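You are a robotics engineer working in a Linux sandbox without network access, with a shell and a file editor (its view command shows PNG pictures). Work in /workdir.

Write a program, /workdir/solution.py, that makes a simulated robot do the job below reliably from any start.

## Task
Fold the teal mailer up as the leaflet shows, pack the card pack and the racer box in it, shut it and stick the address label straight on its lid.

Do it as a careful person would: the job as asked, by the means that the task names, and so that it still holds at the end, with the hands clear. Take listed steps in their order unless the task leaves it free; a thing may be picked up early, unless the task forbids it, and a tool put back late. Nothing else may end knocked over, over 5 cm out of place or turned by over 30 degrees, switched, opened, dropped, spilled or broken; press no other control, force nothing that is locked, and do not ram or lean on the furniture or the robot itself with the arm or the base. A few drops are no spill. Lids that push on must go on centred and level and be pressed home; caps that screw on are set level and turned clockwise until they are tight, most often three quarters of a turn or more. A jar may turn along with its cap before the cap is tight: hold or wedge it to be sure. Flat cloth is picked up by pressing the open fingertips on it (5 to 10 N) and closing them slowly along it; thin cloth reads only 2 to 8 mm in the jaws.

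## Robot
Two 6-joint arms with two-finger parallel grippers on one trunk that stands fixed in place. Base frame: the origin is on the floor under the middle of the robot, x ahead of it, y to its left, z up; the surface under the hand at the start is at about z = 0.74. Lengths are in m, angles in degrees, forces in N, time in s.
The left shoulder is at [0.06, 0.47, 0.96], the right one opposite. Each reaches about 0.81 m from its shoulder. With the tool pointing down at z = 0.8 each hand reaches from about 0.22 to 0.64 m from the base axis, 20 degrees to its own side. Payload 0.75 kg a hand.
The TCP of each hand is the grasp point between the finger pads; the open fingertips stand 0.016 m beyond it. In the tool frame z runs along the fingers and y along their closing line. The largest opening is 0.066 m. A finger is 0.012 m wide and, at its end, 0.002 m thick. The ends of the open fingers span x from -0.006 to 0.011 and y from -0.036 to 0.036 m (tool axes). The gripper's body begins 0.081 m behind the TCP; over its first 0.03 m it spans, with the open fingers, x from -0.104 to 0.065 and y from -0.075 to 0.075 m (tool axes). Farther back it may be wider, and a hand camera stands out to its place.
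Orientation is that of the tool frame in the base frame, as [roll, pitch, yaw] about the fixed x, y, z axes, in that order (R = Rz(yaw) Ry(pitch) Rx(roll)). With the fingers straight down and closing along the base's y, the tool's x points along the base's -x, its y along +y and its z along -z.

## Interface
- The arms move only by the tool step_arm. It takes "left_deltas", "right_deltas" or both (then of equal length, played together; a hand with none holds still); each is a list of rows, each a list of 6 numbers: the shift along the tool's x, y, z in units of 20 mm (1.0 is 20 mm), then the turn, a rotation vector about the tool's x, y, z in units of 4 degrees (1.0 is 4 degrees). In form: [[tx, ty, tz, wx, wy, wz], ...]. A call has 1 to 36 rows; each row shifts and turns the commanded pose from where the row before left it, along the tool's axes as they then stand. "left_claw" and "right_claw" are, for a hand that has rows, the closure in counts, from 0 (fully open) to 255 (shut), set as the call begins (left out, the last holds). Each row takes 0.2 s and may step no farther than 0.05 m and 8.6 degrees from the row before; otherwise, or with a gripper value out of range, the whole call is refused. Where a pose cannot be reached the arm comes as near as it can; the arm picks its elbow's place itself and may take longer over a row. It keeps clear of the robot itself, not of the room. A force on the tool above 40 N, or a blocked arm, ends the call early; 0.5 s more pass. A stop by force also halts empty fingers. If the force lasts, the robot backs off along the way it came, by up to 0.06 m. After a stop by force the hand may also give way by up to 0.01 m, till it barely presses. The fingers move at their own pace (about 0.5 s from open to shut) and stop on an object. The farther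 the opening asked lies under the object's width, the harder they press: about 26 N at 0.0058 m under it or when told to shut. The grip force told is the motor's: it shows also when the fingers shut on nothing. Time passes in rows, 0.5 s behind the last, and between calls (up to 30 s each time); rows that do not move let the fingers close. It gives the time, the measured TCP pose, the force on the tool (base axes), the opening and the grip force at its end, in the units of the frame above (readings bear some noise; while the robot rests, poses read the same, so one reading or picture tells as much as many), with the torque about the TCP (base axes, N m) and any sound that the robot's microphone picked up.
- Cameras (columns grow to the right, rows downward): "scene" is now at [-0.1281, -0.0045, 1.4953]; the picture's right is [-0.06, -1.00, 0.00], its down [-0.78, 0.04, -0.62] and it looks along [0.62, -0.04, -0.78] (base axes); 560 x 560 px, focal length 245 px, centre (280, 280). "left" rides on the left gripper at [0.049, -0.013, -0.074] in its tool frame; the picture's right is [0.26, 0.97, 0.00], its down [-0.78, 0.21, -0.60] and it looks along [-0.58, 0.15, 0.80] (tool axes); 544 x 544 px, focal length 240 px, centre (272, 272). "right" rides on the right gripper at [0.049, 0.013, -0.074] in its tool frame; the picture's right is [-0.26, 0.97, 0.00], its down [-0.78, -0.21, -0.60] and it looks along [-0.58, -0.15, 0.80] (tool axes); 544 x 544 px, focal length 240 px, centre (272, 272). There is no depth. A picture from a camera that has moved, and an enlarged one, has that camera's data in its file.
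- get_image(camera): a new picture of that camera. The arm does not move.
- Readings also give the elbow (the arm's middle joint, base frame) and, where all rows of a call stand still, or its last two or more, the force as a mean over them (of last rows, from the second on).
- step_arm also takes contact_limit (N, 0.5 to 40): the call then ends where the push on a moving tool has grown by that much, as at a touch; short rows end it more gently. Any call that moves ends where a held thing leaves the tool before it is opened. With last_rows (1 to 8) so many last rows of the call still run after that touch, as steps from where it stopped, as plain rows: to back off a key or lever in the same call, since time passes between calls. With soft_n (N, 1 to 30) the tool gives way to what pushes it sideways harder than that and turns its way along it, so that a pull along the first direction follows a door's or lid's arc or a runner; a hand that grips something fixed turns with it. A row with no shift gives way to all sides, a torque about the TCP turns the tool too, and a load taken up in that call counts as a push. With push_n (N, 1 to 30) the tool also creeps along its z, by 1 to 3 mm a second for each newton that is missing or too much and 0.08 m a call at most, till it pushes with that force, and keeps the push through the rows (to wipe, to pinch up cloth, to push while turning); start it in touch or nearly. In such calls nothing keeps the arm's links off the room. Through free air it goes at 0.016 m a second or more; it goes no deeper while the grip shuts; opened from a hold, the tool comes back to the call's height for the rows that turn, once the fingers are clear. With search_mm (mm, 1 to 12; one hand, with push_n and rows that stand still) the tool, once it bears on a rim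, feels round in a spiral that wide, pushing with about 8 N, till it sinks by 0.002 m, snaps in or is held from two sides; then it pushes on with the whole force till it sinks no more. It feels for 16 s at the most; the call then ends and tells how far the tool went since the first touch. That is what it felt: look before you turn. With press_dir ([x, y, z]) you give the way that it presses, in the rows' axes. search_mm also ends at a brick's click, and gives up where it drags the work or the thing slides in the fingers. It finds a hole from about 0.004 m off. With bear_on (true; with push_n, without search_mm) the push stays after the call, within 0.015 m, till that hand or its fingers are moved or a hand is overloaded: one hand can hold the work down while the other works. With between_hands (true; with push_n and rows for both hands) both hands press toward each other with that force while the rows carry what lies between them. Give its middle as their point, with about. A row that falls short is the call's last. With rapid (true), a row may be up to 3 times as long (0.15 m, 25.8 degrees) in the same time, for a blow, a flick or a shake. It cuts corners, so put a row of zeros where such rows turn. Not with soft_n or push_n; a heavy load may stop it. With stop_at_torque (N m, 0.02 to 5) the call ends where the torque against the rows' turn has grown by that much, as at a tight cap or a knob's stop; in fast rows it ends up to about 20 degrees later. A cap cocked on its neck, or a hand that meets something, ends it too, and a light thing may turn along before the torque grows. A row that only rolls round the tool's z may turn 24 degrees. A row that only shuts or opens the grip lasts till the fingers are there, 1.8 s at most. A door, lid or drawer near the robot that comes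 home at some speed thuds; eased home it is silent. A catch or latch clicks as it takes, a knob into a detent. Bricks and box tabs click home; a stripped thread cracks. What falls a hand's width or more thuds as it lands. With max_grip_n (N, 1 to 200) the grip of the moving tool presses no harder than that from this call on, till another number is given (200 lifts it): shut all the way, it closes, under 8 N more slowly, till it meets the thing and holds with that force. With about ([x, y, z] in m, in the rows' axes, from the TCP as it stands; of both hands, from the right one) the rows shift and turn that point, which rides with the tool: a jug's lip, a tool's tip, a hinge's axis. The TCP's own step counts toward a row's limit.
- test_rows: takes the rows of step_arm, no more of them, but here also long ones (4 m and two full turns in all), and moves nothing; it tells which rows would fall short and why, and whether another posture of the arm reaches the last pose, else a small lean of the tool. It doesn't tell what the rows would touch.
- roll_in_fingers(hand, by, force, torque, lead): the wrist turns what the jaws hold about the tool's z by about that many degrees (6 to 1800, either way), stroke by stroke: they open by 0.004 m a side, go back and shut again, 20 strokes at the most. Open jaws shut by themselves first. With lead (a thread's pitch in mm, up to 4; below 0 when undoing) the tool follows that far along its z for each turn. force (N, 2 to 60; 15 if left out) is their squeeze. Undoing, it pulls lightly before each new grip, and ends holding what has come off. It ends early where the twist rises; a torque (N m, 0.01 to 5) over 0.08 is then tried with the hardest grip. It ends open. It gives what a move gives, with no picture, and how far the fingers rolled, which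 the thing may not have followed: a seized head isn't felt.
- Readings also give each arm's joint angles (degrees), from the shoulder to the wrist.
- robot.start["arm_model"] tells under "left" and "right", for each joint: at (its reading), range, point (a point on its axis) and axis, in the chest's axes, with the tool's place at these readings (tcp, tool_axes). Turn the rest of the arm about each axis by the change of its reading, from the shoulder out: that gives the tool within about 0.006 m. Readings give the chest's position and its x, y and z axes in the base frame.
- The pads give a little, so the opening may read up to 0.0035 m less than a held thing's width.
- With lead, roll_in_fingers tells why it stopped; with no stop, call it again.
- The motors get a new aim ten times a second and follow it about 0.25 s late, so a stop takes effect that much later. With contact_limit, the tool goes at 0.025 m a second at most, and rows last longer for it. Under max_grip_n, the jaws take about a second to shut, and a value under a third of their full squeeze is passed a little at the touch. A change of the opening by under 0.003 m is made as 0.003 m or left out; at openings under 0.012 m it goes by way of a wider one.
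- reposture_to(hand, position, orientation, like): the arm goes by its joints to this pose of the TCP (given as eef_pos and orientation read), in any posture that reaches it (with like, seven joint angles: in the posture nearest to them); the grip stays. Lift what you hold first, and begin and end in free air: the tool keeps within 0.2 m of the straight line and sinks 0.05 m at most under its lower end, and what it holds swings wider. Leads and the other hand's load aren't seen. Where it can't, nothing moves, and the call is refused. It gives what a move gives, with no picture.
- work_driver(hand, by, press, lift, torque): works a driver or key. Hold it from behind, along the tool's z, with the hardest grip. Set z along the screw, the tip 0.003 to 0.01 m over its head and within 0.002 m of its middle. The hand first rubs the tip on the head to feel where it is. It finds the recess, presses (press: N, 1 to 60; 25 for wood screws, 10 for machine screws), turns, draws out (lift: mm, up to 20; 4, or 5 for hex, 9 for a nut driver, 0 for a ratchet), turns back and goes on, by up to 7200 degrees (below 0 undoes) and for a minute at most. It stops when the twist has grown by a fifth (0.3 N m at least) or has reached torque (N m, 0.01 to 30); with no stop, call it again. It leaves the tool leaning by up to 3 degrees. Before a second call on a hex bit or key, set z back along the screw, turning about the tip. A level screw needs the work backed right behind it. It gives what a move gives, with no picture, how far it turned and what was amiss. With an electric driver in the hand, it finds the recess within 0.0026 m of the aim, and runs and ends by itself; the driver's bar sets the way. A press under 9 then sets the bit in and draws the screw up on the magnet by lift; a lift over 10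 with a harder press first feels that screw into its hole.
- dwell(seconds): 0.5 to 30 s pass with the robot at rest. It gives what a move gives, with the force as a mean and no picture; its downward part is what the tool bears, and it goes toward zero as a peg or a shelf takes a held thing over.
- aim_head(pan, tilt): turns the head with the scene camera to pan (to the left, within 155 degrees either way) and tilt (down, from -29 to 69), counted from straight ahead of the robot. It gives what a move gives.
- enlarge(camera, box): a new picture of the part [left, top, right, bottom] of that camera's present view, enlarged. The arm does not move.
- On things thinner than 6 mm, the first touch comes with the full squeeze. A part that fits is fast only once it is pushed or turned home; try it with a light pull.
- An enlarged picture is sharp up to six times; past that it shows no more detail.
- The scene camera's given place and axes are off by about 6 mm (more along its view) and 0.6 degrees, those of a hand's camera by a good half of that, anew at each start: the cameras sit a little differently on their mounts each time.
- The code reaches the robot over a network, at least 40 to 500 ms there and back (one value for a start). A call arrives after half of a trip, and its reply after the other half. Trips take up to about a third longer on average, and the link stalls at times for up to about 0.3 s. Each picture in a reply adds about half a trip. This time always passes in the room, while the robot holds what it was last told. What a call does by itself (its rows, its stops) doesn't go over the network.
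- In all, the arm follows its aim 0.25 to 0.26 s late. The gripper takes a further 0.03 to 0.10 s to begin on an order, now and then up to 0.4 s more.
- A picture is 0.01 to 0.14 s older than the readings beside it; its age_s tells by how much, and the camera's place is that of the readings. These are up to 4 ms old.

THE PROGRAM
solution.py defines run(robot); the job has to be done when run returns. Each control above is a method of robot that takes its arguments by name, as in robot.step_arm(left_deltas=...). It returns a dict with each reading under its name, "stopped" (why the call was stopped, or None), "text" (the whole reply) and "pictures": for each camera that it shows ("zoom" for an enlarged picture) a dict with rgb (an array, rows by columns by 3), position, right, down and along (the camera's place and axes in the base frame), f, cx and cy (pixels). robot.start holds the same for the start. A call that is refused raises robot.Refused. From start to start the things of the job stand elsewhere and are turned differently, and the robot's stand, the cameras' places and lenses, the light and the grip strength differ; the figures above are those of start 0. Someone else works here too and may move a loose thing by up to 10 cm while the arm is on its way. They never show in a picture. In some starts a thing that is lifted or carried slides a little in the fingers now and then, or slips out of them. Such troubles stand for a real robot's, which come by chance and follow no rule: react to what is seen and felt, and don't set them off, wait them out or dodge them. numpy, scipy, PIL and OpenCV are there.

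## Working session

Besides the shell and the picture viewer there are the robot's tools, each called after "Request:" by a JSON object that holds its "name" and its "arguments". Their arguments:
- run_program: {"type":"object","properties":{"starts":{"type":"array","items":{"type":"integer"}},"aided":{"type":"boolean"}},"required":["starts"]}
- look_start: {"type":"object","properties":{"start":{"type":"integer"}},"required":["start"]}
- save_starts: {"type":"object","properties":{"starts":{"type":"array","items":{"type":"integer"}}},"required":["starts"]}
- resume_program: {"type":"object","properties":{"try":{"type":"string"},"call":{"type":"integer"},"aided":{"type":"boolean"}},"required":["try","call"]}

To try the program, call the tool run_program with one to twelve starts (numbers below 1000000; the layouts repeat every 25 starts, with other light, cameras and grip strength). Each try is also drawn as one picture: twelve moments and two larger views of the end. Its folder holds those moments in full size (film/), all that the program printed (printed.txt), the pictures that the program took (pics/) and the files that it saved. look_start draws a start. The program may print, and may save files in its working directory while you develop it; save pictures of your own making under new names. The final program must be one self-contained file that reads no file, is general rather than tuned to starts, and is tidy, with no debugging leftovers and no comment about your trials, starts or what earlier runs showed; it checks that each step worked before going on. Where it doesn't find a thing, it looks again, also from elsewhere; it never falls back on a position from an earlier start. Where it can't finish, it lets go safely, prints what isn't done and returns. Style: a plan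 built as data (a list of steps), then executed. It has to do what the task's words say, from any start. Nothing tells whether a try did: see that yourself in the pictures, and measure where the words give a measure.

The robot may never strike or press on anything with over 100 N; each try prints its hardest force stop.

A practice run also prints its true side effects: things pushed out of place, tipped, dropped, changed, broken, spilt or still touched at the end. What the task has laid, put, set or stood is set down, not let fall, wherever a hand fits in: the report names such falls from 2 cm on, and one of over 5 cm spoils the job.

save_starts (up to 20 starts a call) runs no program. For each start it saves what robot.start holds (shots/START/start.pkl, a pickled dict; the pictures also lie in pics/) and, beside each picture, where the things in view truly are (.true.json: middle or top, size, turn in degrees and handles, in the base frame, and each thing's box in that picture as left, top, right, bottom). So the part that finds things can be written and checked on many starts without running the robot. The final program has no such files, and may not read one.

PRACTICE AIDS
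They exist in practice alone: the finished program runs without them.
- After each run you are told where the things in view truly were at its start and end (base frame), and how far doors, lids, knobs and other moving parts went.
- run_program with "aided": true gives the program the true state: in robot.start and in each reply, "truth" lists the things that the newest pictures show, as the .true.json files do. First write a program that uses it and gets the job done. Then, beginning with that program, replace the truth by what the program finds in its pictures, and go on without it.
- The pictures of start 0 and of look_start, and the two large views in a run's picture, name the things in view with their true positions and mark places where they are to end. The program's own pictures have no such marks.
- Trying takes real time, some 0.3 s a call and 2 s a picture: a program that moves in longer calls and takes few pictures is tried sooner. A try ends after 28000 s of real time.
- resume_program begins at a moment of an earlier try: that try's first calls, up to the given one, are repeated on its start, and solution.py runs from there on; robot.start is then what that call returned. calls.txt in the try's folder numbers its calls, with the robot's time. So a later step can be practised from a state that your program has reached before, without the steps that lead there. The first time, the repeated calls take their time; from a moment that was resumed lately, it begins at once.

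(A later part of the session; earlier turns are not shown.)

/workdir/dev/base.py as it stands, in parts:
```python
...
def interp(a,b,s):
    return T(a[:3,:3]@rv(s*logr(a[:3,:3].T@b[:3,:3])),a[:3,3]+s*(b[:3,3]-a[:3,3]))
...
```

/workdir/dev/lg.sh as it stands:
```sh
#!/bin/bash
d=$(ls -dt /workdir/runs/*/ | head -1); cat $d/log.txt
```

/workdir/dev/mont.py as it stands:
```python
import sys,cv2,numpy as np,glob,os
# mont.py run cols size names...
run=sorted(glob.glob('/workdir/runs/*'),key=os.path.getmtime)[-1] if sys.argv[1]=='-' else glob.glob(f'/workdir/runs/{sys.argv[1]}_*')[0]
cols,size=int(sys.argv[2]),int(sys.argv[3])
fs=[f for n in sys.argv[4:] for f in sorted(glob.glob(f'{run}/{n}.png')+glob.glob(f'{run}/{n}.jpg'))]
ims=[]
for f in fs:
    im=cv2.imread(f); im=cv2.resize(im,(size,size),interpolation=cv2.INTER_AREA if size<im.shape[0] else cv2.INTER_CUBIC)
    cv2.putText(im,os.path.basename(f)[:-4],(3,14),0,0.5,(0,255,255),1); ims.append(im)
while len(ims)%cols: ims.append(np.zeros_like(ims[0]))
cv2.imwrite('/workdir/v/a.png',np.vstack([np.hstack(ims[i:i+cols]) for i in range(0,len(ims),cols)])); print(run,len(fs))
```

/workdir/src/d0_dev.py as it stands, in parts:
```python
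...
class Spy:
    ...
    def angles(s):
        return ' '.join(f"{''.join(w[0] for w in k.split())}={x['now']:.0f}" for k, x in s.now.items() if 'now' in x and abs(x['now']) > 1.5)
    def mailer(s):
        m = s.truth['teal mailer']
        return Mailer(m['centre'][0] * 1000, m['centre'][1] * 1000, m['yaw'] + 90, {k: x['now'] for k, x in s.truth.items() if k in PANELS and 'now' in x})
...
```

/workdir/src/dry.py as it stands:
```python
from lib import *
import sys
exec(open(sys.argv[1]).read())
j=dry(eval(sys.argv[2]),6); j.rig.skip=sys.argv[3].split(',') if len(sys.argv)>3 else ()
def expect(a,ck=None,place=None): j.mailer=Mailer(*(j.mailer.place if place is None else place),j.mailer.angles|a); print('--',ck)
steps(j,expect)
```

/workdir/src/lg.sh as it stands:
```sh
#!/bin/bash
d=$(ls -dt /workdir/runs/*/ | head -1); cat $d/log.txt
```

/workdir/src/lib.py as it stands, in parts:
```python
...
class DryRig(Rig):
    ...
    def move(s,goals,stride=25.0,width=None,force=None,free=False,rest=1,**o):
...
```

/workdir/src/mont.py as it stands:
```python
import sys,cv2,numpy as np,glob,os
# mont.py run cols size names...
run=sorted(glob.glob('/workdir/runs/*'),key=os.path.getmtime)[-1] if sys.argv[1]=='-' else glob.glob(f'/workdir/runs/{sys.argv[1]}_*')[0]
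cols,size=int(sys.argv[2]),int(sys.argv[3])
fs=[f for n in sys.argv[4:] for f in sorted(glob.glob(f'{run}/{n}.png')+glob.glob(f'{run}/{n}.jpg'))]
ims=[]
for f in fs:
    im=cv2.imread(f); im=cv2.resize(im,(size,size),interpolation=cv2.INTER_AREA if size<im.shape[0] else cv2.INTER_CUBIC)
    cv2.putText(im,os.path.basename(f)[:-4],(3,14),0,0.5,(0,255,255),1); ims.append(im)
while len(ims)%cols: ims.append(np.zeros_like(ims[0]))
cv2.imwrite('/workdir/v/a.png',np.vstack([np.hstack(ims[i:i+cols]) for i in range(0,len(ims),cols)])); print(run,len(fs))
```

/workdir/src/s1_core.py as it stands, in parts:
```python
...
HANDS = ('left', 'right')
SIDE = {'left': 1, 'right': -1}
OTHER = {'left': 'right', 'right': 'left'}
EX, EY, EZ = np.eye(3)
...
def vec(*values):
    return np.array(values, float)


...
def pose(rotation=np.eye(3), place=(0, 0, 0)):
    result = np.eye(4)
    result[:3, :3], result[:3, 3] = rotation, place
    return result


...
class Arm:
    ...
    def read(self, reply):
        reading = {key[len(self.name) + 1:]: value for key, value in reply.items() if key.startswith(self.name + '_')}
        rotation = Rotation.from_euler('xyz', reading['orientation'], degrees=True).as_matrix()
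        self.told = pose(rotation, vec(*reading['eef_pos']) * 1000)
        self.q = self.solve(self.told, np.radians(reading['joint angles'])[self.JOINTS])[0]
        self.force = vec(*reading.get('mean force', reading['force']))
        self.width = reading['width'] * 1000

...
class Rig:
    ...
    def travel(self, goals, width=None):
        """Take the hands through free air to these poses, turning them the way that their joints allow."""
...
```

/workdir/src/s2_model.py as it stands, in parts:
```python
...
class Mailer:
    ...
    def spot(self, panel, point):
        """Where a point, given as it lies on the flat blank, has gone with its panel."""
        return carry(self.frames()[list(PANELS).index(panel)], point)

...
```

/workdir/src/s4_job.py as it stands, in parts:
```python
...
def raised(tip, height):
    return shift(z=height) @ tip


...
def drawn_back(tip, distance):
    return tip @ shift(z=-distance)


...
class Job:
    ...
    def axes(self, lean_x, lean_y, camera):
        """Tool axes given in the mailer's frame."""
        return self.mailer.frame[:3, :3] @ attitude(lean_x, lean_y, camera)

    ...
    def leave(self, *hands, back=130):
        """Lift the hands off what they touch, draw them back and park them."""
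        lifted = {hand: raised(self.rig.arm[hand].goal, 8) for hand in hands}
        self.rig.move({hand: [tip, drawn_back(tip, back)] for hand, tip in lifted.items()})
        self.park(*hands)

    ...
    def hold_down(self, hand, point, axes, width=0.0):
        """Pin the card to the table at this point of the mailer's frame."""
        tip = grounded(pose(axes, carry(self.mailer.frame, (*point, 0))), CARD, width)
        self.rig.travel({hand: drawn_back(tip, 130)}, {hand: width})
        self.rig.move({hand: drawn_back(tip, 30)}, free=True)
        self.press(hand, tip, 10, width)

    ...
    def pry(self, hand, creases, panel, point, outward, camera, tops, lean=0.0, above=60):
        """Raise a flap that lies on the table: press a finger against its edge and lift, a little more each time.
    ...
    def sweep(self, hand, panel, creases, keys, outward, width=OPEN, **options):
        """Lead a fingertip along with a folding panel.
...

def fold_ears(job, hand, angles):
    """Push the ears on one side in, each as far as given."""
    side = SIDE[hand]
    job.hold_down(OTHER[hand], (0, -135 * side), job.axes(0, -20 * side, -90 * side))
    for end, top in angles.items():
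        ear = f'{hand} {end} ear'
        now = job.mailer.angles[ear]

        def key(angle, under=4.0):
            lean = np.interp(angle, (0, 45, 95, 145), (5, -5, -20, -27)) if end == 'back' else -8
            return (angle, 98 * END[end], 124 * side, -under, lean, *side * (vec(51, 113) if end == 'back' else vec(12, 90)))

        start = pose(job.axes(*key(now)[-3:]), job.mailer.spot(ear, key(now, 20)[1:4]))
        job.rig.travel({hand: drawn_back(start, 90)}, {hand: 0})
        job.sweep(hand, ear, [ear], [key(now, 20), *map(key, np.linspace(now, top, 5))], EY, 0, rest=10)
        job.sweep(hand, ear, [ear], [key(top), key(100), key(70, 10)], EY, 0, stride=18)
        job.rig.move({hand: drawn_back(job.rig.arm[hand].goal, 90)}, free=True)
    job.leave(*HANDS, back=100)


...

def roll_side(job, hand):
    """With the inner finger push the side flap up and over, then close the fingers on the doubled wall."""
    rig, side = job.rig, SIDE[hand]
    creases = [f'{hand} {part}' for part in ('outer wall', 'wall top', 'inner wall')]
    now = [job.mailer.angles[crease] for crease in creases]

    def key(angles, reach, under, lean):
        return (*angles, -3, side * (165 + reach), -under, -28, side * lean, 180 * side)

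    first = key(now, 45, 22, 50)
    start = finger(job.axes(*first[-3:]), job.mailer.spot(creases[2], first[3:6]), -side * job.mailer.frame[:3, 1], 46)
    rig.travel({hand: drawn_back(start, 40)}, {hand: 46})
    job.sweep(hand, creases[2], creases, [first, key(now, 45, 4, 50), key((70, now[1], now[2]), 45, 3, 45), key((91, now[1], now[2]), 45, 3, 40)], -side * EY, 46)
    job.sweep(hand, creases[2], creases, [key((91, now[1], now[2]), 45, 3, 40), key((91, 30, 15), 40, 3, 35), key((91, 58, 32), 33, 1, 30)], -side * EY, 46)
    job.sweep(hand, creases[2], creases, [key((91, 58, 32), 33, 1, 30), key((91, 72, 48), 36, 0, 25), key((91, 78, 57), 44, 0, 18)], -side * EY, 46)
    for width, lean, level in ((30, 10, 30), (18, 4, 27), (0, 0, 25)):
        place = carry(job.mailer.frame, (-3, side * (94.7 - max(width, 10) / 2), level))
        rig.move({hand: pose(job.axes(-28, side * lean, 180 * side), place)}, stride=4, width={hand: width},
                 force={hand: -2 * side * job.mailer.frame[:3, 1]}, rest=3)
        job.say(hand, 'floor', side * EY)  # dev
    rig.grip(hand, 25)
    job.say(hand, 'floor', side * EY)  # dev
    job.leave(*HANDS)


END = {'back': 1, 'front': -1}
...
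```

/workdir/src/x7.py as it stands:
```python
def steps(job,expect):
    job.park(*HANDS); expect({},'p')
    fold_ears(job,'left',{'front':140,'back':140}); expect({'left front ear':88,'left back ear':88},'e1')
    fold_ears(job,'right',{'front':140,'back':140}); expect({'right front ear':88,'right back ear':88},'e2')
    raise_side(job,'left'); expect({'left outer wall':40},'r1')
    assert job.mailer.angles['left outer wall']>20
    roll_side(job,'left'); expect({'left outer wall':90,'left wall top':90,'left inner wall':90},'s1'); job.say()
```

```bash
cd /workdir/src; ./lg.sh | cut -c1-200; python3 mont.py - 7 215 's*'
```

```text
look [427.   0.  -7.] fw=87? bw=83? lfe=4 lbe=4? rfe=-10 rbe=-16 
== checkpoint p call 194 t 407.1
s00 row=2 lfe=34 rfe=-10 rbe=-16 low=-9 fw=106 lwt=4 lbe=4 liw=3 at [449.  -9. -14.] tip [-96.7  91.8  -5.6] F [-9. 21.  7.] w 0.0
s01 lfe=6 rfe=-10 rbe=-16 fw=87 at [449.  -9. -14.] tip [-98.4 109.4  -9. ] F [ 10. -10.  -6.] w 0.0
s02 rfe=-10 lfe=6 lbe=4 rbe=-16 fw=87 at [449.  -9. -14.] tip [92.2 78.3 60.4] F [-7.  6.  4.] w 0.0
s03 lfe=6 rfe=-10 lbe=4 rbe=-16 at [449.  -9. -14.] tip [ 91.2 123.8  66.1] F [-10.   4.   4.] w 0.0
look [448.  -9. -14.] fw=87? bw=82? lfe=6 lbe=4? rfe=-10 rbe=-16 
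== checkpoint e1 call 218 t 458.4
s04 lfe=6 lbe=4 fw=104 rbe=-16 at [458. -11. -11.] tip [-100.6  -64.8   -0.1] F [ -8. -10.   2.] w 0.0
s05 rfe=2 lfe=6 lbe=4 fw=102 rbe=-16 at [459. -12. -11.] tip [-100.4 -106.3   -0.1] F [ 9. 10. -4.] w 0.0
s06 lfe=6 lbe=4 rbe=-16 rfe=2 bw=72 at [459. -12. -11.] tip [ 87.6 -55.2  42.2] F [-5. -6.  4.] w 0.0
s07 lfe=6 rbe=-16 lbe=4 rfe=2 at [459. -12. -11.] tip [ 85.  -97.6  58.5] F [-6. -3.  3.] w 0.0
look [459. -12. -11.] fw=87? bw=72? lfe=6 lbe=4? rfe=2 rbe=-16 
== checkpoint e2 call 245 t 513.1
s08 liw=14 fw=85 lwt=17 low=3 bw=72 rfe=2 lbe=4 lfe=6 rbe=-16 at [459. -11. -11.] tip [  0.5 226.5  -1.7] F [ 0.  4. -6.] w 66.1
s09 lwt=2 fw=83 bw=72 rfe=2 lbe=4 lfe=6 rbe=-16 at [459. -11. -11.] tip [  0.1 233.7  -1.3] F [ 0. -1.  7.] w 65.7
s10 liw=15 fw=83 lwt=43 low=3 lfe=6 lbe=4 bw=72 rfe=2 rbe=-16 at [460. -11. -11.] tip [ -0.9 222.1  -2.7] F [ 1.  2. -6.] w 66.1
s11 lwt=18 fw=83 bw=72 rfe=2 lbe=4 lfe=6 rbe=-16 at [460. -11. -11.] tip [ -1.1 228.6 -22.1] F [ 3. -2.  3.] w 65.7
s12 fw=83 bw=72 rfe=2 rbe=-16 lfe=6 lbe=4 at [460. -11. -11.] tip [ -0.5 123.3 138.3] F [-8.  8.  1.] w 65.7
s13 fw=83 bw=72 rfe=2 lwt=18 rbe=-16 lfe=6 lbe=4 at [460. -11. -11.] tip [ -0.4 244.5  60.1] F [ 0. -2.  3.] w 65.7
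look [460. -11. -11.] fw=83 bw=72 lfe=6 lbe=4? lwt=18? rfe=2 rbe=-16 
== checkpoint r1 call 274 t 560.6
Traceback (most recent call last):
  File "solution.py", line 964, in run
    try: f(restore(CK, robot) if CK else Job(Spy(robot)))
  File "solution.py", line 1010, in run
    steps(job,expect)
  File "solution.py", line 1003, in steps
    assert job.mailer.angles['left outer wall']>20
AssertionError
/workdir/runs/049_start13 14
```

View /workdir/v/a.png

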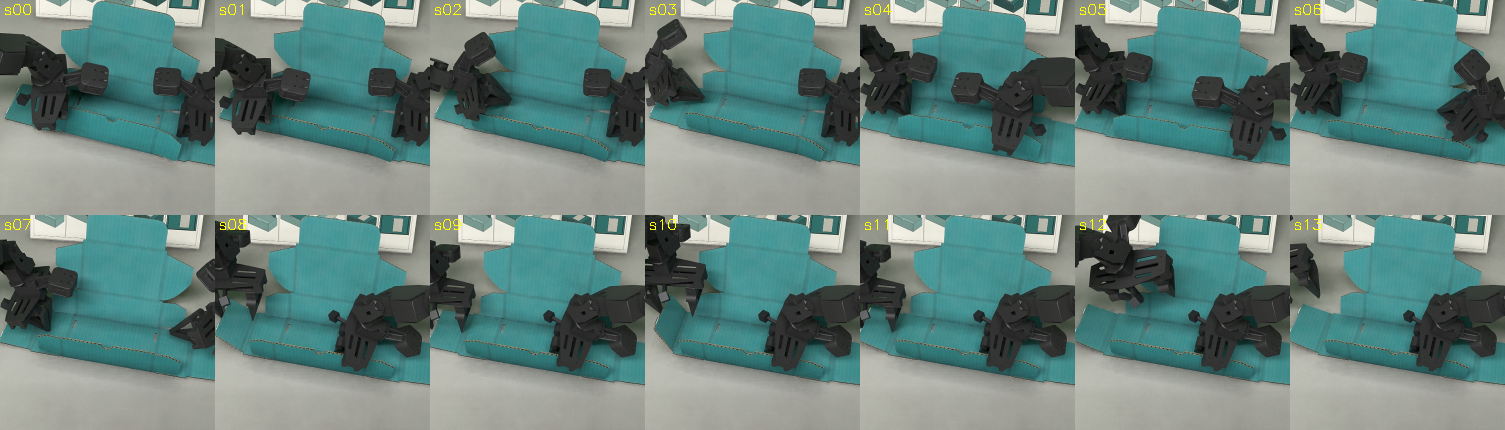

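```bash
cd /workdir/src; python3 - <<'E'
s=open('s4_job.py').read()
i=s.index('def fold_ears'); j=s.index('def roll_side')
s=s[:i]+'''def hold_floor(job, hand):
    """Pin the floor between the standing walls."""
    side = SIDE[hand]
    job.hold_down(hand, (-12, 20 * side), job.axes(-8, 22 * side, -90 * side))


def fold_ears(job, hand, angles):
    """Push the ears on one side in, each as far as given. The push is low, so that it hardly tilts the walls."""
    side = SIDE[hand]
    hold_floor(job, OTHER[hand])
    for end, top in angles.items():
        ear = f'{hand} {end} ear'
        now = job.mailer.angles[ear]

        def key(angle, under=4.0):
            leans = ((22, 50), (5, 52), (-8, 50), (-25, 48)) if end == 'back' else ((-25, 40), (-15, 40), (0, 40), (5, 42))
            lean = [np.interp(angle, (0, 45, 95, 145), row) for row in np.transpose(leans)]
            return (angle, 73 * END[end], 132 * side, -under, lean[0], lean[1] * side, (105 if end == 'back' else 90) * side)

        start = pose(job.axes(*key(now)[-3:]), job.mailer.spot(ear, key(now, 18)[1:4]))
        job.rig.travel({hand: raised(start, 80)}, {hand: 0})
        job.sweep(hand, ear, [ear], [key(now, 18), *map(key, np.linspace(now, 60, 3))], EY, 0)  # dev
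        job.sweep(hand, ear, [ear], list(map(key, np.linspace(60, top, 4))), EY, 0, rest=10)
        job.sweep(hand, ear, [ear], [key(top), key(100), key(70, 10)], EY, 0, stride=18)
        job.rig.move({hand: drawn_back(job.rig.arm[hand].goal, 100)}, free=True)
    job.leave(*HANDS, back=100)


def raise_side(job, hand):
    side, creases = SIDE[hand], [f'{hand} {part}' for part in SIDE_PARTS]
    hold_floor(job, OTHER[hand])
    job.pry(hand, creases[1:], creases[2], vec(0, 228.7 * side, 0), side * EY, 180 * side, (36, 56))

    def key(outer, top, inner, reach, under, lean_x, lean_y):
        return outer, top, inner, 0, side * reach, -under, lean_x, side * lean_y, 180 * side

    job.sweep(hand, creases[2], creases, [key(0, 18, 0, 222, 19, 0, 12), key(0, 30, 8, 212, 11, 0, 28), key(15, 36, 12, 208, 1, 0, 30)], side * EY)
    job.sweep(hand, creases[2], creases, [key(15, 36, 12, 208, 1, 0, 30), key(50, 36, 12, 208, 1, -15, 30), key(96, 36, 12, 208, 1, -25, 25)], side * EY, rest=10)
    job.sweep(hand, creases[2], creases, [key(96, 36, 12, 208, 1, -25, 25), key(50, 25, 0, 215, 1, -15, 25), key(35, 18, 0, 240, 10, -10, 25)], side * EY, stride=20)
    job.rig.move({hand: raised(job.rig.arm[hand].goal, 60)}, free=True)


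'''+s[j:]
s=s.replace("END = {","SIDE_PARTS = ('outer wall', 'wall top', 'inner wall')\nEND = {")
open('s4_job.py','w').write(s)
E
python3 dry.py x7.py "Mailer(425,0,-7,{'back wall':88,'front wall':88})" lfe,rfe,lbe,rbe,floor,row,low,liw,lwt 2>&1 | head -40
```

```text
-- p
Traceback (most recent call last):
  File "/workdir/src/dry.py", line 6, in <module>
    steps(j,expect)
    ~~~~~^^^^^^^^^^
  File "<string>", line 3, in steps
  File "/workdir/src/s4_job.py", line 204, in fold_ears
    job.sweep(hand, ear, [ear], [key(now, 18), *map(key, np.linspace(now, 60, 3))], EY, 0)  # dev
    ~~~~~~~~~^^^^^^^^^^^^^^^^^^^^^^^^^^^^^^^^^^^^^^^^^^^^^^^^^^^^^^^^^^^^^^^^^^^^^^^^^^^^^
  File "/workdir/src/s4_job.py", line 135, in sweep
    self.rig.move({hand: way}, **{'stride': 12} | options)
    ~~~~~~~~~~~~~^^^^^^^^^^^^^^^^^^^^^^^^^^^^^^^^^^^^^^^^^
  File "/workdir/src/lib.py", line 81, in move
    a=s.arm[h]; q=a.joints_for(ways[h][i],a.q); j=np.degrees(np.abs(q-a.q).max()); a.q=q; a.goal=ways[h][i]
                  ~~~~~~~~~~~~^^^^^^^^^^^^^^^^
  File "/workdir/src/s1_core.py", line 190, in joints_for
    raise Setback(f'the {self.name} hand cannot reach {tip[:3, 3].round()}')
lib.Setback: the left hand cannot reach [365. 140. 797.]
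```

```bash
cd /workdir; ls; ls src; wc -l src/*.py; cat src/s4_job.py
```

```text
__pycache__
dev
pics
runs
shots
solution.py
src
start0
tmp1.py
tmp2.py
v
d0_dev.py
dry.py
lg.sh
lib.py
mk.py
mont.py
o1.py
o2.py
o3.py
o4.py
o5.py
o6.py
s1_core.py
s2_model.py
s3_cal.py
s4_job.py
x1.py
x2.py
x3.py
x4.py
x5.py
x6.py
x7.py
xb.py
xr.py
   86 src/d0_dev.py
    6 src/dry.py
  115 src/lib.py
   10 src/mk.py
   11 src/mont.py
   21 src/o1.py
   12 src/o2.py
   15 src/o3.py
   12 src/o4.py
    9 src/o5.py
    9 src/o6.py
  375 src/s1_core.py
  197 src/s2_model.py
   96 src/s3_cal.py
  252 src/s4_job.py
   12 src/x1.py
   19 src/x2.py
    3 src/x3.py
   16 src/x4.py
   11 src/x5.py
    4 src/x6.py
    7 src/x7.py
   37 src/xb.py
    6 src/xr.py
 1341 total


# ---------------------------------------------------------------- the job

def park_pose(hand):
    side = SIDE[hand]
    return pose(attitude(0, 25 * side, 180 * side), (370, 290 * side, TABLE + 220))


def finger(axes, place, outward, width=OPEN):
    """Pose of a hand whose finger on the outward side ends at this place."""
    return pose(axes, place) @ shift(0, -np.sign(axes[:, 1] @ outward) * width / 2, 0)


def on_panel(mailer, panel, point, bearing, rise, camera):
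    """Pose of a hand with its fingertips on both sides of a point of a panel.

    Seen on the flat blank, the hand lies towards this bearing and rises from the card by this angle, with its
    camera to the left (1) or the right (-1) of the bearing.
    """
    frame = mailer.frames()[list(PANELS).index(panel)]
    return frame @ pose(turn(EZ, bearing) @ turn(EY, -rise) @ np.column_stack([camera * EY, -camera * EZ, -EX]), point)


def raised(tip, height):
    return shift(z=height) @ tip


def at_level(tip, level):
    return raised(tip, TABLE + level - tip[2, 3])


def drawn_back(tip, distance):
    return tip @ shift(z=-distance)


def grounded(tip, level, width=0.0):
    """This pose, lifted or lowered till the lowest corner of its fingertips is at this level over the table."""
    low = tip[2, 3] - 5.2 * abs(tip[2, 0]) - (width / 2 + 1) * abs(tip[2, 1])
    return raised(tip, TABLE + level - low)


def through(keys, steps=3):
    """Rows of numbers that lead evenly through the given rows, the first one left out."""
    keys = np.array(keys, float)
    return [a + (b - a) * share for a, b in zip(keys, keys[1:]) for share in np.linspace(0, 1, steps + 1)[1:]]


class Job:
    def __init__(self, robot):
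        self.rig = Rig(robot)
        self.mailer = None

    def axes(self, lean_x, lean_y, camera):
        """Tool axes given in the mailer's frame."""
        return self.mailer.frame[:3, :3] @ attitude(lean_x, lean_y, camera)

    def park(self, *hands):
        for hand in hands:
            arm = self.rig.arm[hand]
            if arm.flipped or not arm.synced:
                self.rig.move({hand: pose(arm.goal[:3, :3], park_pose(hand)[:3, 3])}, stride=35)
                self.rig.anchor(hand, park_pose(hand))
        self.rig.travel({hand: park_pose(hand) for hand in hands})

    def leave(self, *hands, back=130):
        """Lift the hands off what they touch, draw them back and park them."""
        lifted = {hand: raised(self.rig.arm[hand].goal, 8) for hand in hands}
        self.rig.move({hand: [tip, drawn_back(tip, back)] for hand, tip in lifted.items()})
        self.park(*hands)

    def press(self, hand, tip, newtons, width=0.0):
        """Set the fingertips down from just above and press."""
        self.rig.move({hand: raised(tip, 5)}, free=True, width={hand: width})
        self.rig.settle(hand)
        self.rig.move({hand: tip}, stride=3, force={hand: -newtons * EZ})

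    def hold_down(self, hand, point, axes, width=0.0):
        """Pin the card to the table at this point of the mailer's frame."""
        tip = grounded(pose(axes, carry(self.mailer.frame, (*point, 0))), CARD, width)
        self.rig.travel({hand: drawn_back(tip, 130)}, {hand: width})
        self.rig.move({hand: drawn_back(tip, 30)}, free=True)
        self.press(hand, tip, 10, width)

    def drag(self, target):
        rig, start = self.rig, self.mailer
        hand = 'left' if start.place[1] + target.place[1] > 0 else 'right'
        grip = pose(attitude(0, 0, 180 * SIDE[hand]), (30, 0, CARD))
        if start.angles['back wall'] > 30:
            grip = grounded(start.frame @ pose(attitude(-28, 0, 180), (-22, 15 * SIDE[hand], 0)), CARD, OPEN)
            grip = inv(start.frame) @ grip
        way = [Mailer(*(start.place + share * (target.place - start.place))).frame @ grip for share in np.linspace(0, 1, 9)]
        rig.travel({hand: drawn_back(way[0], 130)}, {hand: OPEN})
        self.press(hand, way[0], 5, OPEN)
        rig.move({hand: way[1:]}, stride=10, force={hand: -5 * EZ})
        behind = (way[-1] - rig.arm[hand].tip)[:2, 3]
        rig.move({hand: shift(*np.clip(behind, -15, 15)) @ way[-1]}, stride=5, force={hand: -5 * EZ})
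        rig.move({hand: way[-1]})
        self.leave(hand)
        self.mailer = start.changed(target.place - start.place)

    def pry(self, hand, creases, panel, point, outward, camera, tops, lean=0.0, above=60):
        """Raise a flap that lies on the table: press a finger against its edge and lift, a little more each time.

        The flap springs back to a little above the table, so the next bite gets under it. The hand ends there.
        """
        rig, flat = self.rig, self.mailer.changed(angles=dict.fromkeys(creases, 0))
        way = flat.frame[:3, :3] @ outward
        axes = self.axes(*(6 * outward[:2] + (lean, 0)), camera)

        def at(angle, beyond=0.0):
            spot = flat.changed(angles=dict.fromkeys(creases, angle / len(creases))).spot(panel, point + beyond * outward)
            return raised(finger(axes, spot, way), -0.5 + 5.2 * abs(axes[2, 0]))

        rig.travel({hand: raised(at(0, 5), above)}, {hand: OPEN})
        rig.move({hand: raised(at(0, 5), 6)}, free=True)
        rig.settle(hand)
        rig.move({hand: at(0, 5)}, stride=4, force={hand: -2.5 * EZ})
        for top in tops:
            rig.move({hand: at(0)}, stride=3, force={hand: -5 * way - 2.5 * EZ}, rest=2)
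            rig.move({hand: [at(top * share) for share in (0.33, 0.67, 1)]}, stride=6, force={hand: -5 * way})
            self.say(hand, panel, way)  # dev
            rig.move({hand: [at(0.8 * top, 7), at(0.4 * top, 7), raised(at(0, 5), 3), at(0, 5)]}, stride=10)
            self.say(hand, panel, way)  # dev

    def sweep(self, hand, panel, creases, keys, outward, width=OPEN, **options):
        """Lead a fingertip along with a folding panel.

        Each key holds the angles of the creases, the fingertip's place on the flat blank and the hand's attitude.
        """
        way = []
        for key in through(keys[:1] + keys)[2:]:
            spot = self.mailer.changed(angles=dict(zip(creases, key))).spot(panel, key[-6:-3])
            way.append(finger(self.axes(*key[-3:]), spot, self.mailer.frame[:3, :3] @ outward, width))
        self.rig.move({hand: way}, **{'stride': 12} | options)
        self.say(hand, panel, self.mailer.frame[:3, :3] @ outward)  # dev


# ---------------------------------------------------------------- folding

def raise_handle(job, end):
    """Stand the left ear of a wall up, to serve as a handle."""
    ear, x = f'left {end} ear', 92 * END[end]
    if end == 'back':
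        job.hold_down('right', (-15, 30), job.axes(0, -30, -90))
    else:
        job.hold_down('right', (-22, -10), job.axes(-5, -30, 90))
    job.pry('left', [ear], ear, vec(x, 142.5, 0), EY, 180, (22, 40))
    job.sweep('left', ear, [ear], [(angle, x, reach, under, 0, lean, 180) for angle, reach, under, lean in (
        (0, 138, 1, 6), (20, 136, -12, 6), (40, 136, -8, 10), (70, 134, -1, 20), (112, 134, -1, 18))], EY, rest=2)
    job.sweep('left', ear, [ear], [(90, x, 138, -1, 0, 22, 180), (60, x, 160, -8, 0, 25, 180)], EY, stride=18)
    job.leave('left', 'right', back=100)


def crease_wall(job, end, angle, seconds):
    """Pinch the left ear of a wall and fold the wall well over by it. The ear is bent so that the hand clears the table."""
    rig, wall, ear, way = job.rig, f'{end} wall', f'left {end} ear', END[end]

    def bent(angle):
        bend = np.interp(angle, (0, 20, 35, 45, 60, 75, 110, 130, 145, 165), (45, 40, 29, 22, 11, 0, -3, -12, -22, -38))
        return job.mailer.changed(angles={wall: angle, ear: bend})

    def grip(angle, back=0.0):
        point = (way * (102 + back * (0.3 + 0.5 * sin(angle))), 109 + back, CARD / 2)
        return on_panel(bent(angle), ear, point, 90 - 18 * way, 0, way)

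    now, after = job.mailer.angles[wall], np.clip(angle - 62, 60, 90)
    aside = shift(*(job.mailer.spot(ear, (way * 102, 125, 0)) - bent(now).spot(ear, (way * 102, 125, 0))))
    rig.anchor('left', grip(now, 120), True)
    rig.move({'left': aside @ grip(now, 50)}, width={'left': 44}, free=True)
    rig.move({'left': aside @ grip(now)}, stride=15, free=True)
    job.say('left', ear, EZ)  # dev
    rig.move({'left': grip(now)}, width={'left': 0}, rest=4)
    rig.move({'left': [grip(between) for between in np.linspace(now, angle, 20)[1:]]}, stride=10)
    rig.call('dwell', seconds=seconds)
    job.say('left', ear, EZ)  # dev
    rig.move({'left': [grip(between) for between in np.linspace(angle, after, 8)[1:]]}, stride=15)
    rig.grip('left', 40)
    rig.move({'left': [grip(after, 50), raised(grip(after, 100), 60)]})
    job.park('left')


def hold_floor(job, hand):
    """Pin the floor between the standing walls."""
    side = SIDE[hand]
    job.hold_down(hand, (-12, 20 * side), job.axes(-8, 22 * side, -90 * side))


def fold_ears(job, hand, angles):
    """Push the ears on one side in, each as far as given. The push is low, so that it hardly tilts the walls."""
    side = SIDE[hand]
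    hold_floor(job, OTHER[hand])
    for end, top in angles.items():
        ear = f'{hand} {end} ear'
        now = job.mailer.angles[ear]

        def key(angle, under=4.0):
            leans = ((22, 50), (5, 52), (-8, 50), (-25, 48)) if end == 'back' else ((-25, 40), (-15, 40), (0, 40), (5, 42))
            lean = [np.interp(angle, (0, 45, 95, 145), row) for row in np.transpose(leans)]
            return (angle, 73 * END[end], 132 * side, -under, lean[0], lean[1] * side, (105 if end == 'back' else 90) * side)

        start = pose(job.axes(*key(now)[-3:]), job.mailer.spot(ear, key(now, 18)[1:4]))
        job.rig.travel({hand: raised(start, 80)}, {hand: 0})
        job.sweep(hand, ear, [ear], [key(now, 18), *map(key, np.linspace(now, 60, 3))], EY, 0)  # dev
        job.sweep(hand, ear, [ear], list(map(key, np.linspace(60, top, 4))), EY, 0, rest=10)
        job.sweep(hand, ear, [ear], [key(top), key(100), key(70, 10)], EY, 0, stride=18)
        job.rig.move({hand: drawn_back(job.rig.arm[hand].goal, 100)}, free=True)
    job.leave(*HANDS, back=100)


def raise_side(job, hand):
    side, creases = SIDE[hand], [f'{hand} {part}' for part in SIDE_PARTS]
    hold_floor(job, OTHER[hand])
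    job.pry(hand, creases[1:], creases[2], vec(0, 228.7 * side, 0), side * EY, 180 * side, (36, 56))

    def key(outer, top, inner, reach, under, lean_x, lean_y):
        return outer, top, inner, 0, side * reach, -under, lean_x, side * lean_y, 180 * side

    job.sweep(hand, creases[2], creases, [key(0, 18, 0, 222, 19, 0, 12), key(0, 30, 8, 212, 11, 0, 28), key(15, 36, 12, 208, 1, 0, 30)], side * EY)
    job.sweep(hand, creases[2], creases, [key(15, 36, 12, 208, 1, 0, 30), key(50, 36, 12, 208, 1, -15, 30), key(96, 36, 12, 208, 1, -25, 25)], side * EY, rest=10)
    job.sweep(hand, creases[2], creases, [key(96, 36, 12, 208, 1, -25, 25), key(50, 25, 0, 215, 1, -15, 25), key(35, 18, 0, 240, 10, -10, 25)], side * EY, stride=20)
    job.rig.move({hand: raised(job.rig.arm[hand].goal, 60)}, free=True)


def roll_side(job, hand):
    """With the inner finger push the side flap up and over, then close the fingers on the doubled wall."""
    rig, side = job.rig, SIDE[hand]
    creases = [f'{hand} {part}' for part in ('outer wall', 'wall top', 'inner wall')]
    now = [job.mailer.angles[crease] for crease in creases]

    def key(angles, reach, under, lean):
        return (*angles, -3, side * (165 + reach), -under, -28, side * lean, 180 * side)

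    first = key(now, 45, 22, 50)
    start = finger(job.axes(*first[-3:]), job.mailer.spot(creases[2], first[3:6]), -side * job.mailer.frame[:3, 1], 46)
    rig.travel({hand: drawn_back(start, 40)}, {hand: 46})
    job.sweep(hand, creases[2], creases, [first, key(now, 45, 4, 50), key((70, now[1], now[2]), 45, 3, 45), key((91, now[1], now[2]), 45, 3, 40)], -side * EY, 46)
    job.sweep(hand, creases[2], creases, [key((91, now[1], now[2]), 45, 3, 40), key((91, 30, 15), 40, 3, 35), key((91, 58, 32), 33, 1, 30)], -side * EY, 46)
    job.sweep(hand, creases[2], creases, [key((91, 58, 32), 33, 1, 30), key((91, 72, 48), 36, 0, 25), key((91, 78, 57), 44, 0, 18)], -side * EY, 46)
    for width, lean, level in ((30, 10, 30), (18, 4, 27), (0, 0, 25)):
        place = carry(job.mailer.frame, (-3, side * (94.7 - max(width, 10) / 2), level))
        rig.move({hand: pose(job.axes(-28, side * lean, 180 * side), place)}, stride=4, width={hand: width},
                 force={hand: -2 * side * job.mailer.frame[:3, 1]}, rest=3)
        job.say(hand, 'floor', side * EY)  # dev
    rig.grip(hand, 25)
    job.say(hand, 'floor', side * EY)  # dev
    job.leave(*HANDS)


SIDE_PARTS = ('outer wall', 'wall top', 'inner wall')
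END = {'back': 1, 'front': -1}
WORKPLACE = vec(415, 0, -12)
```

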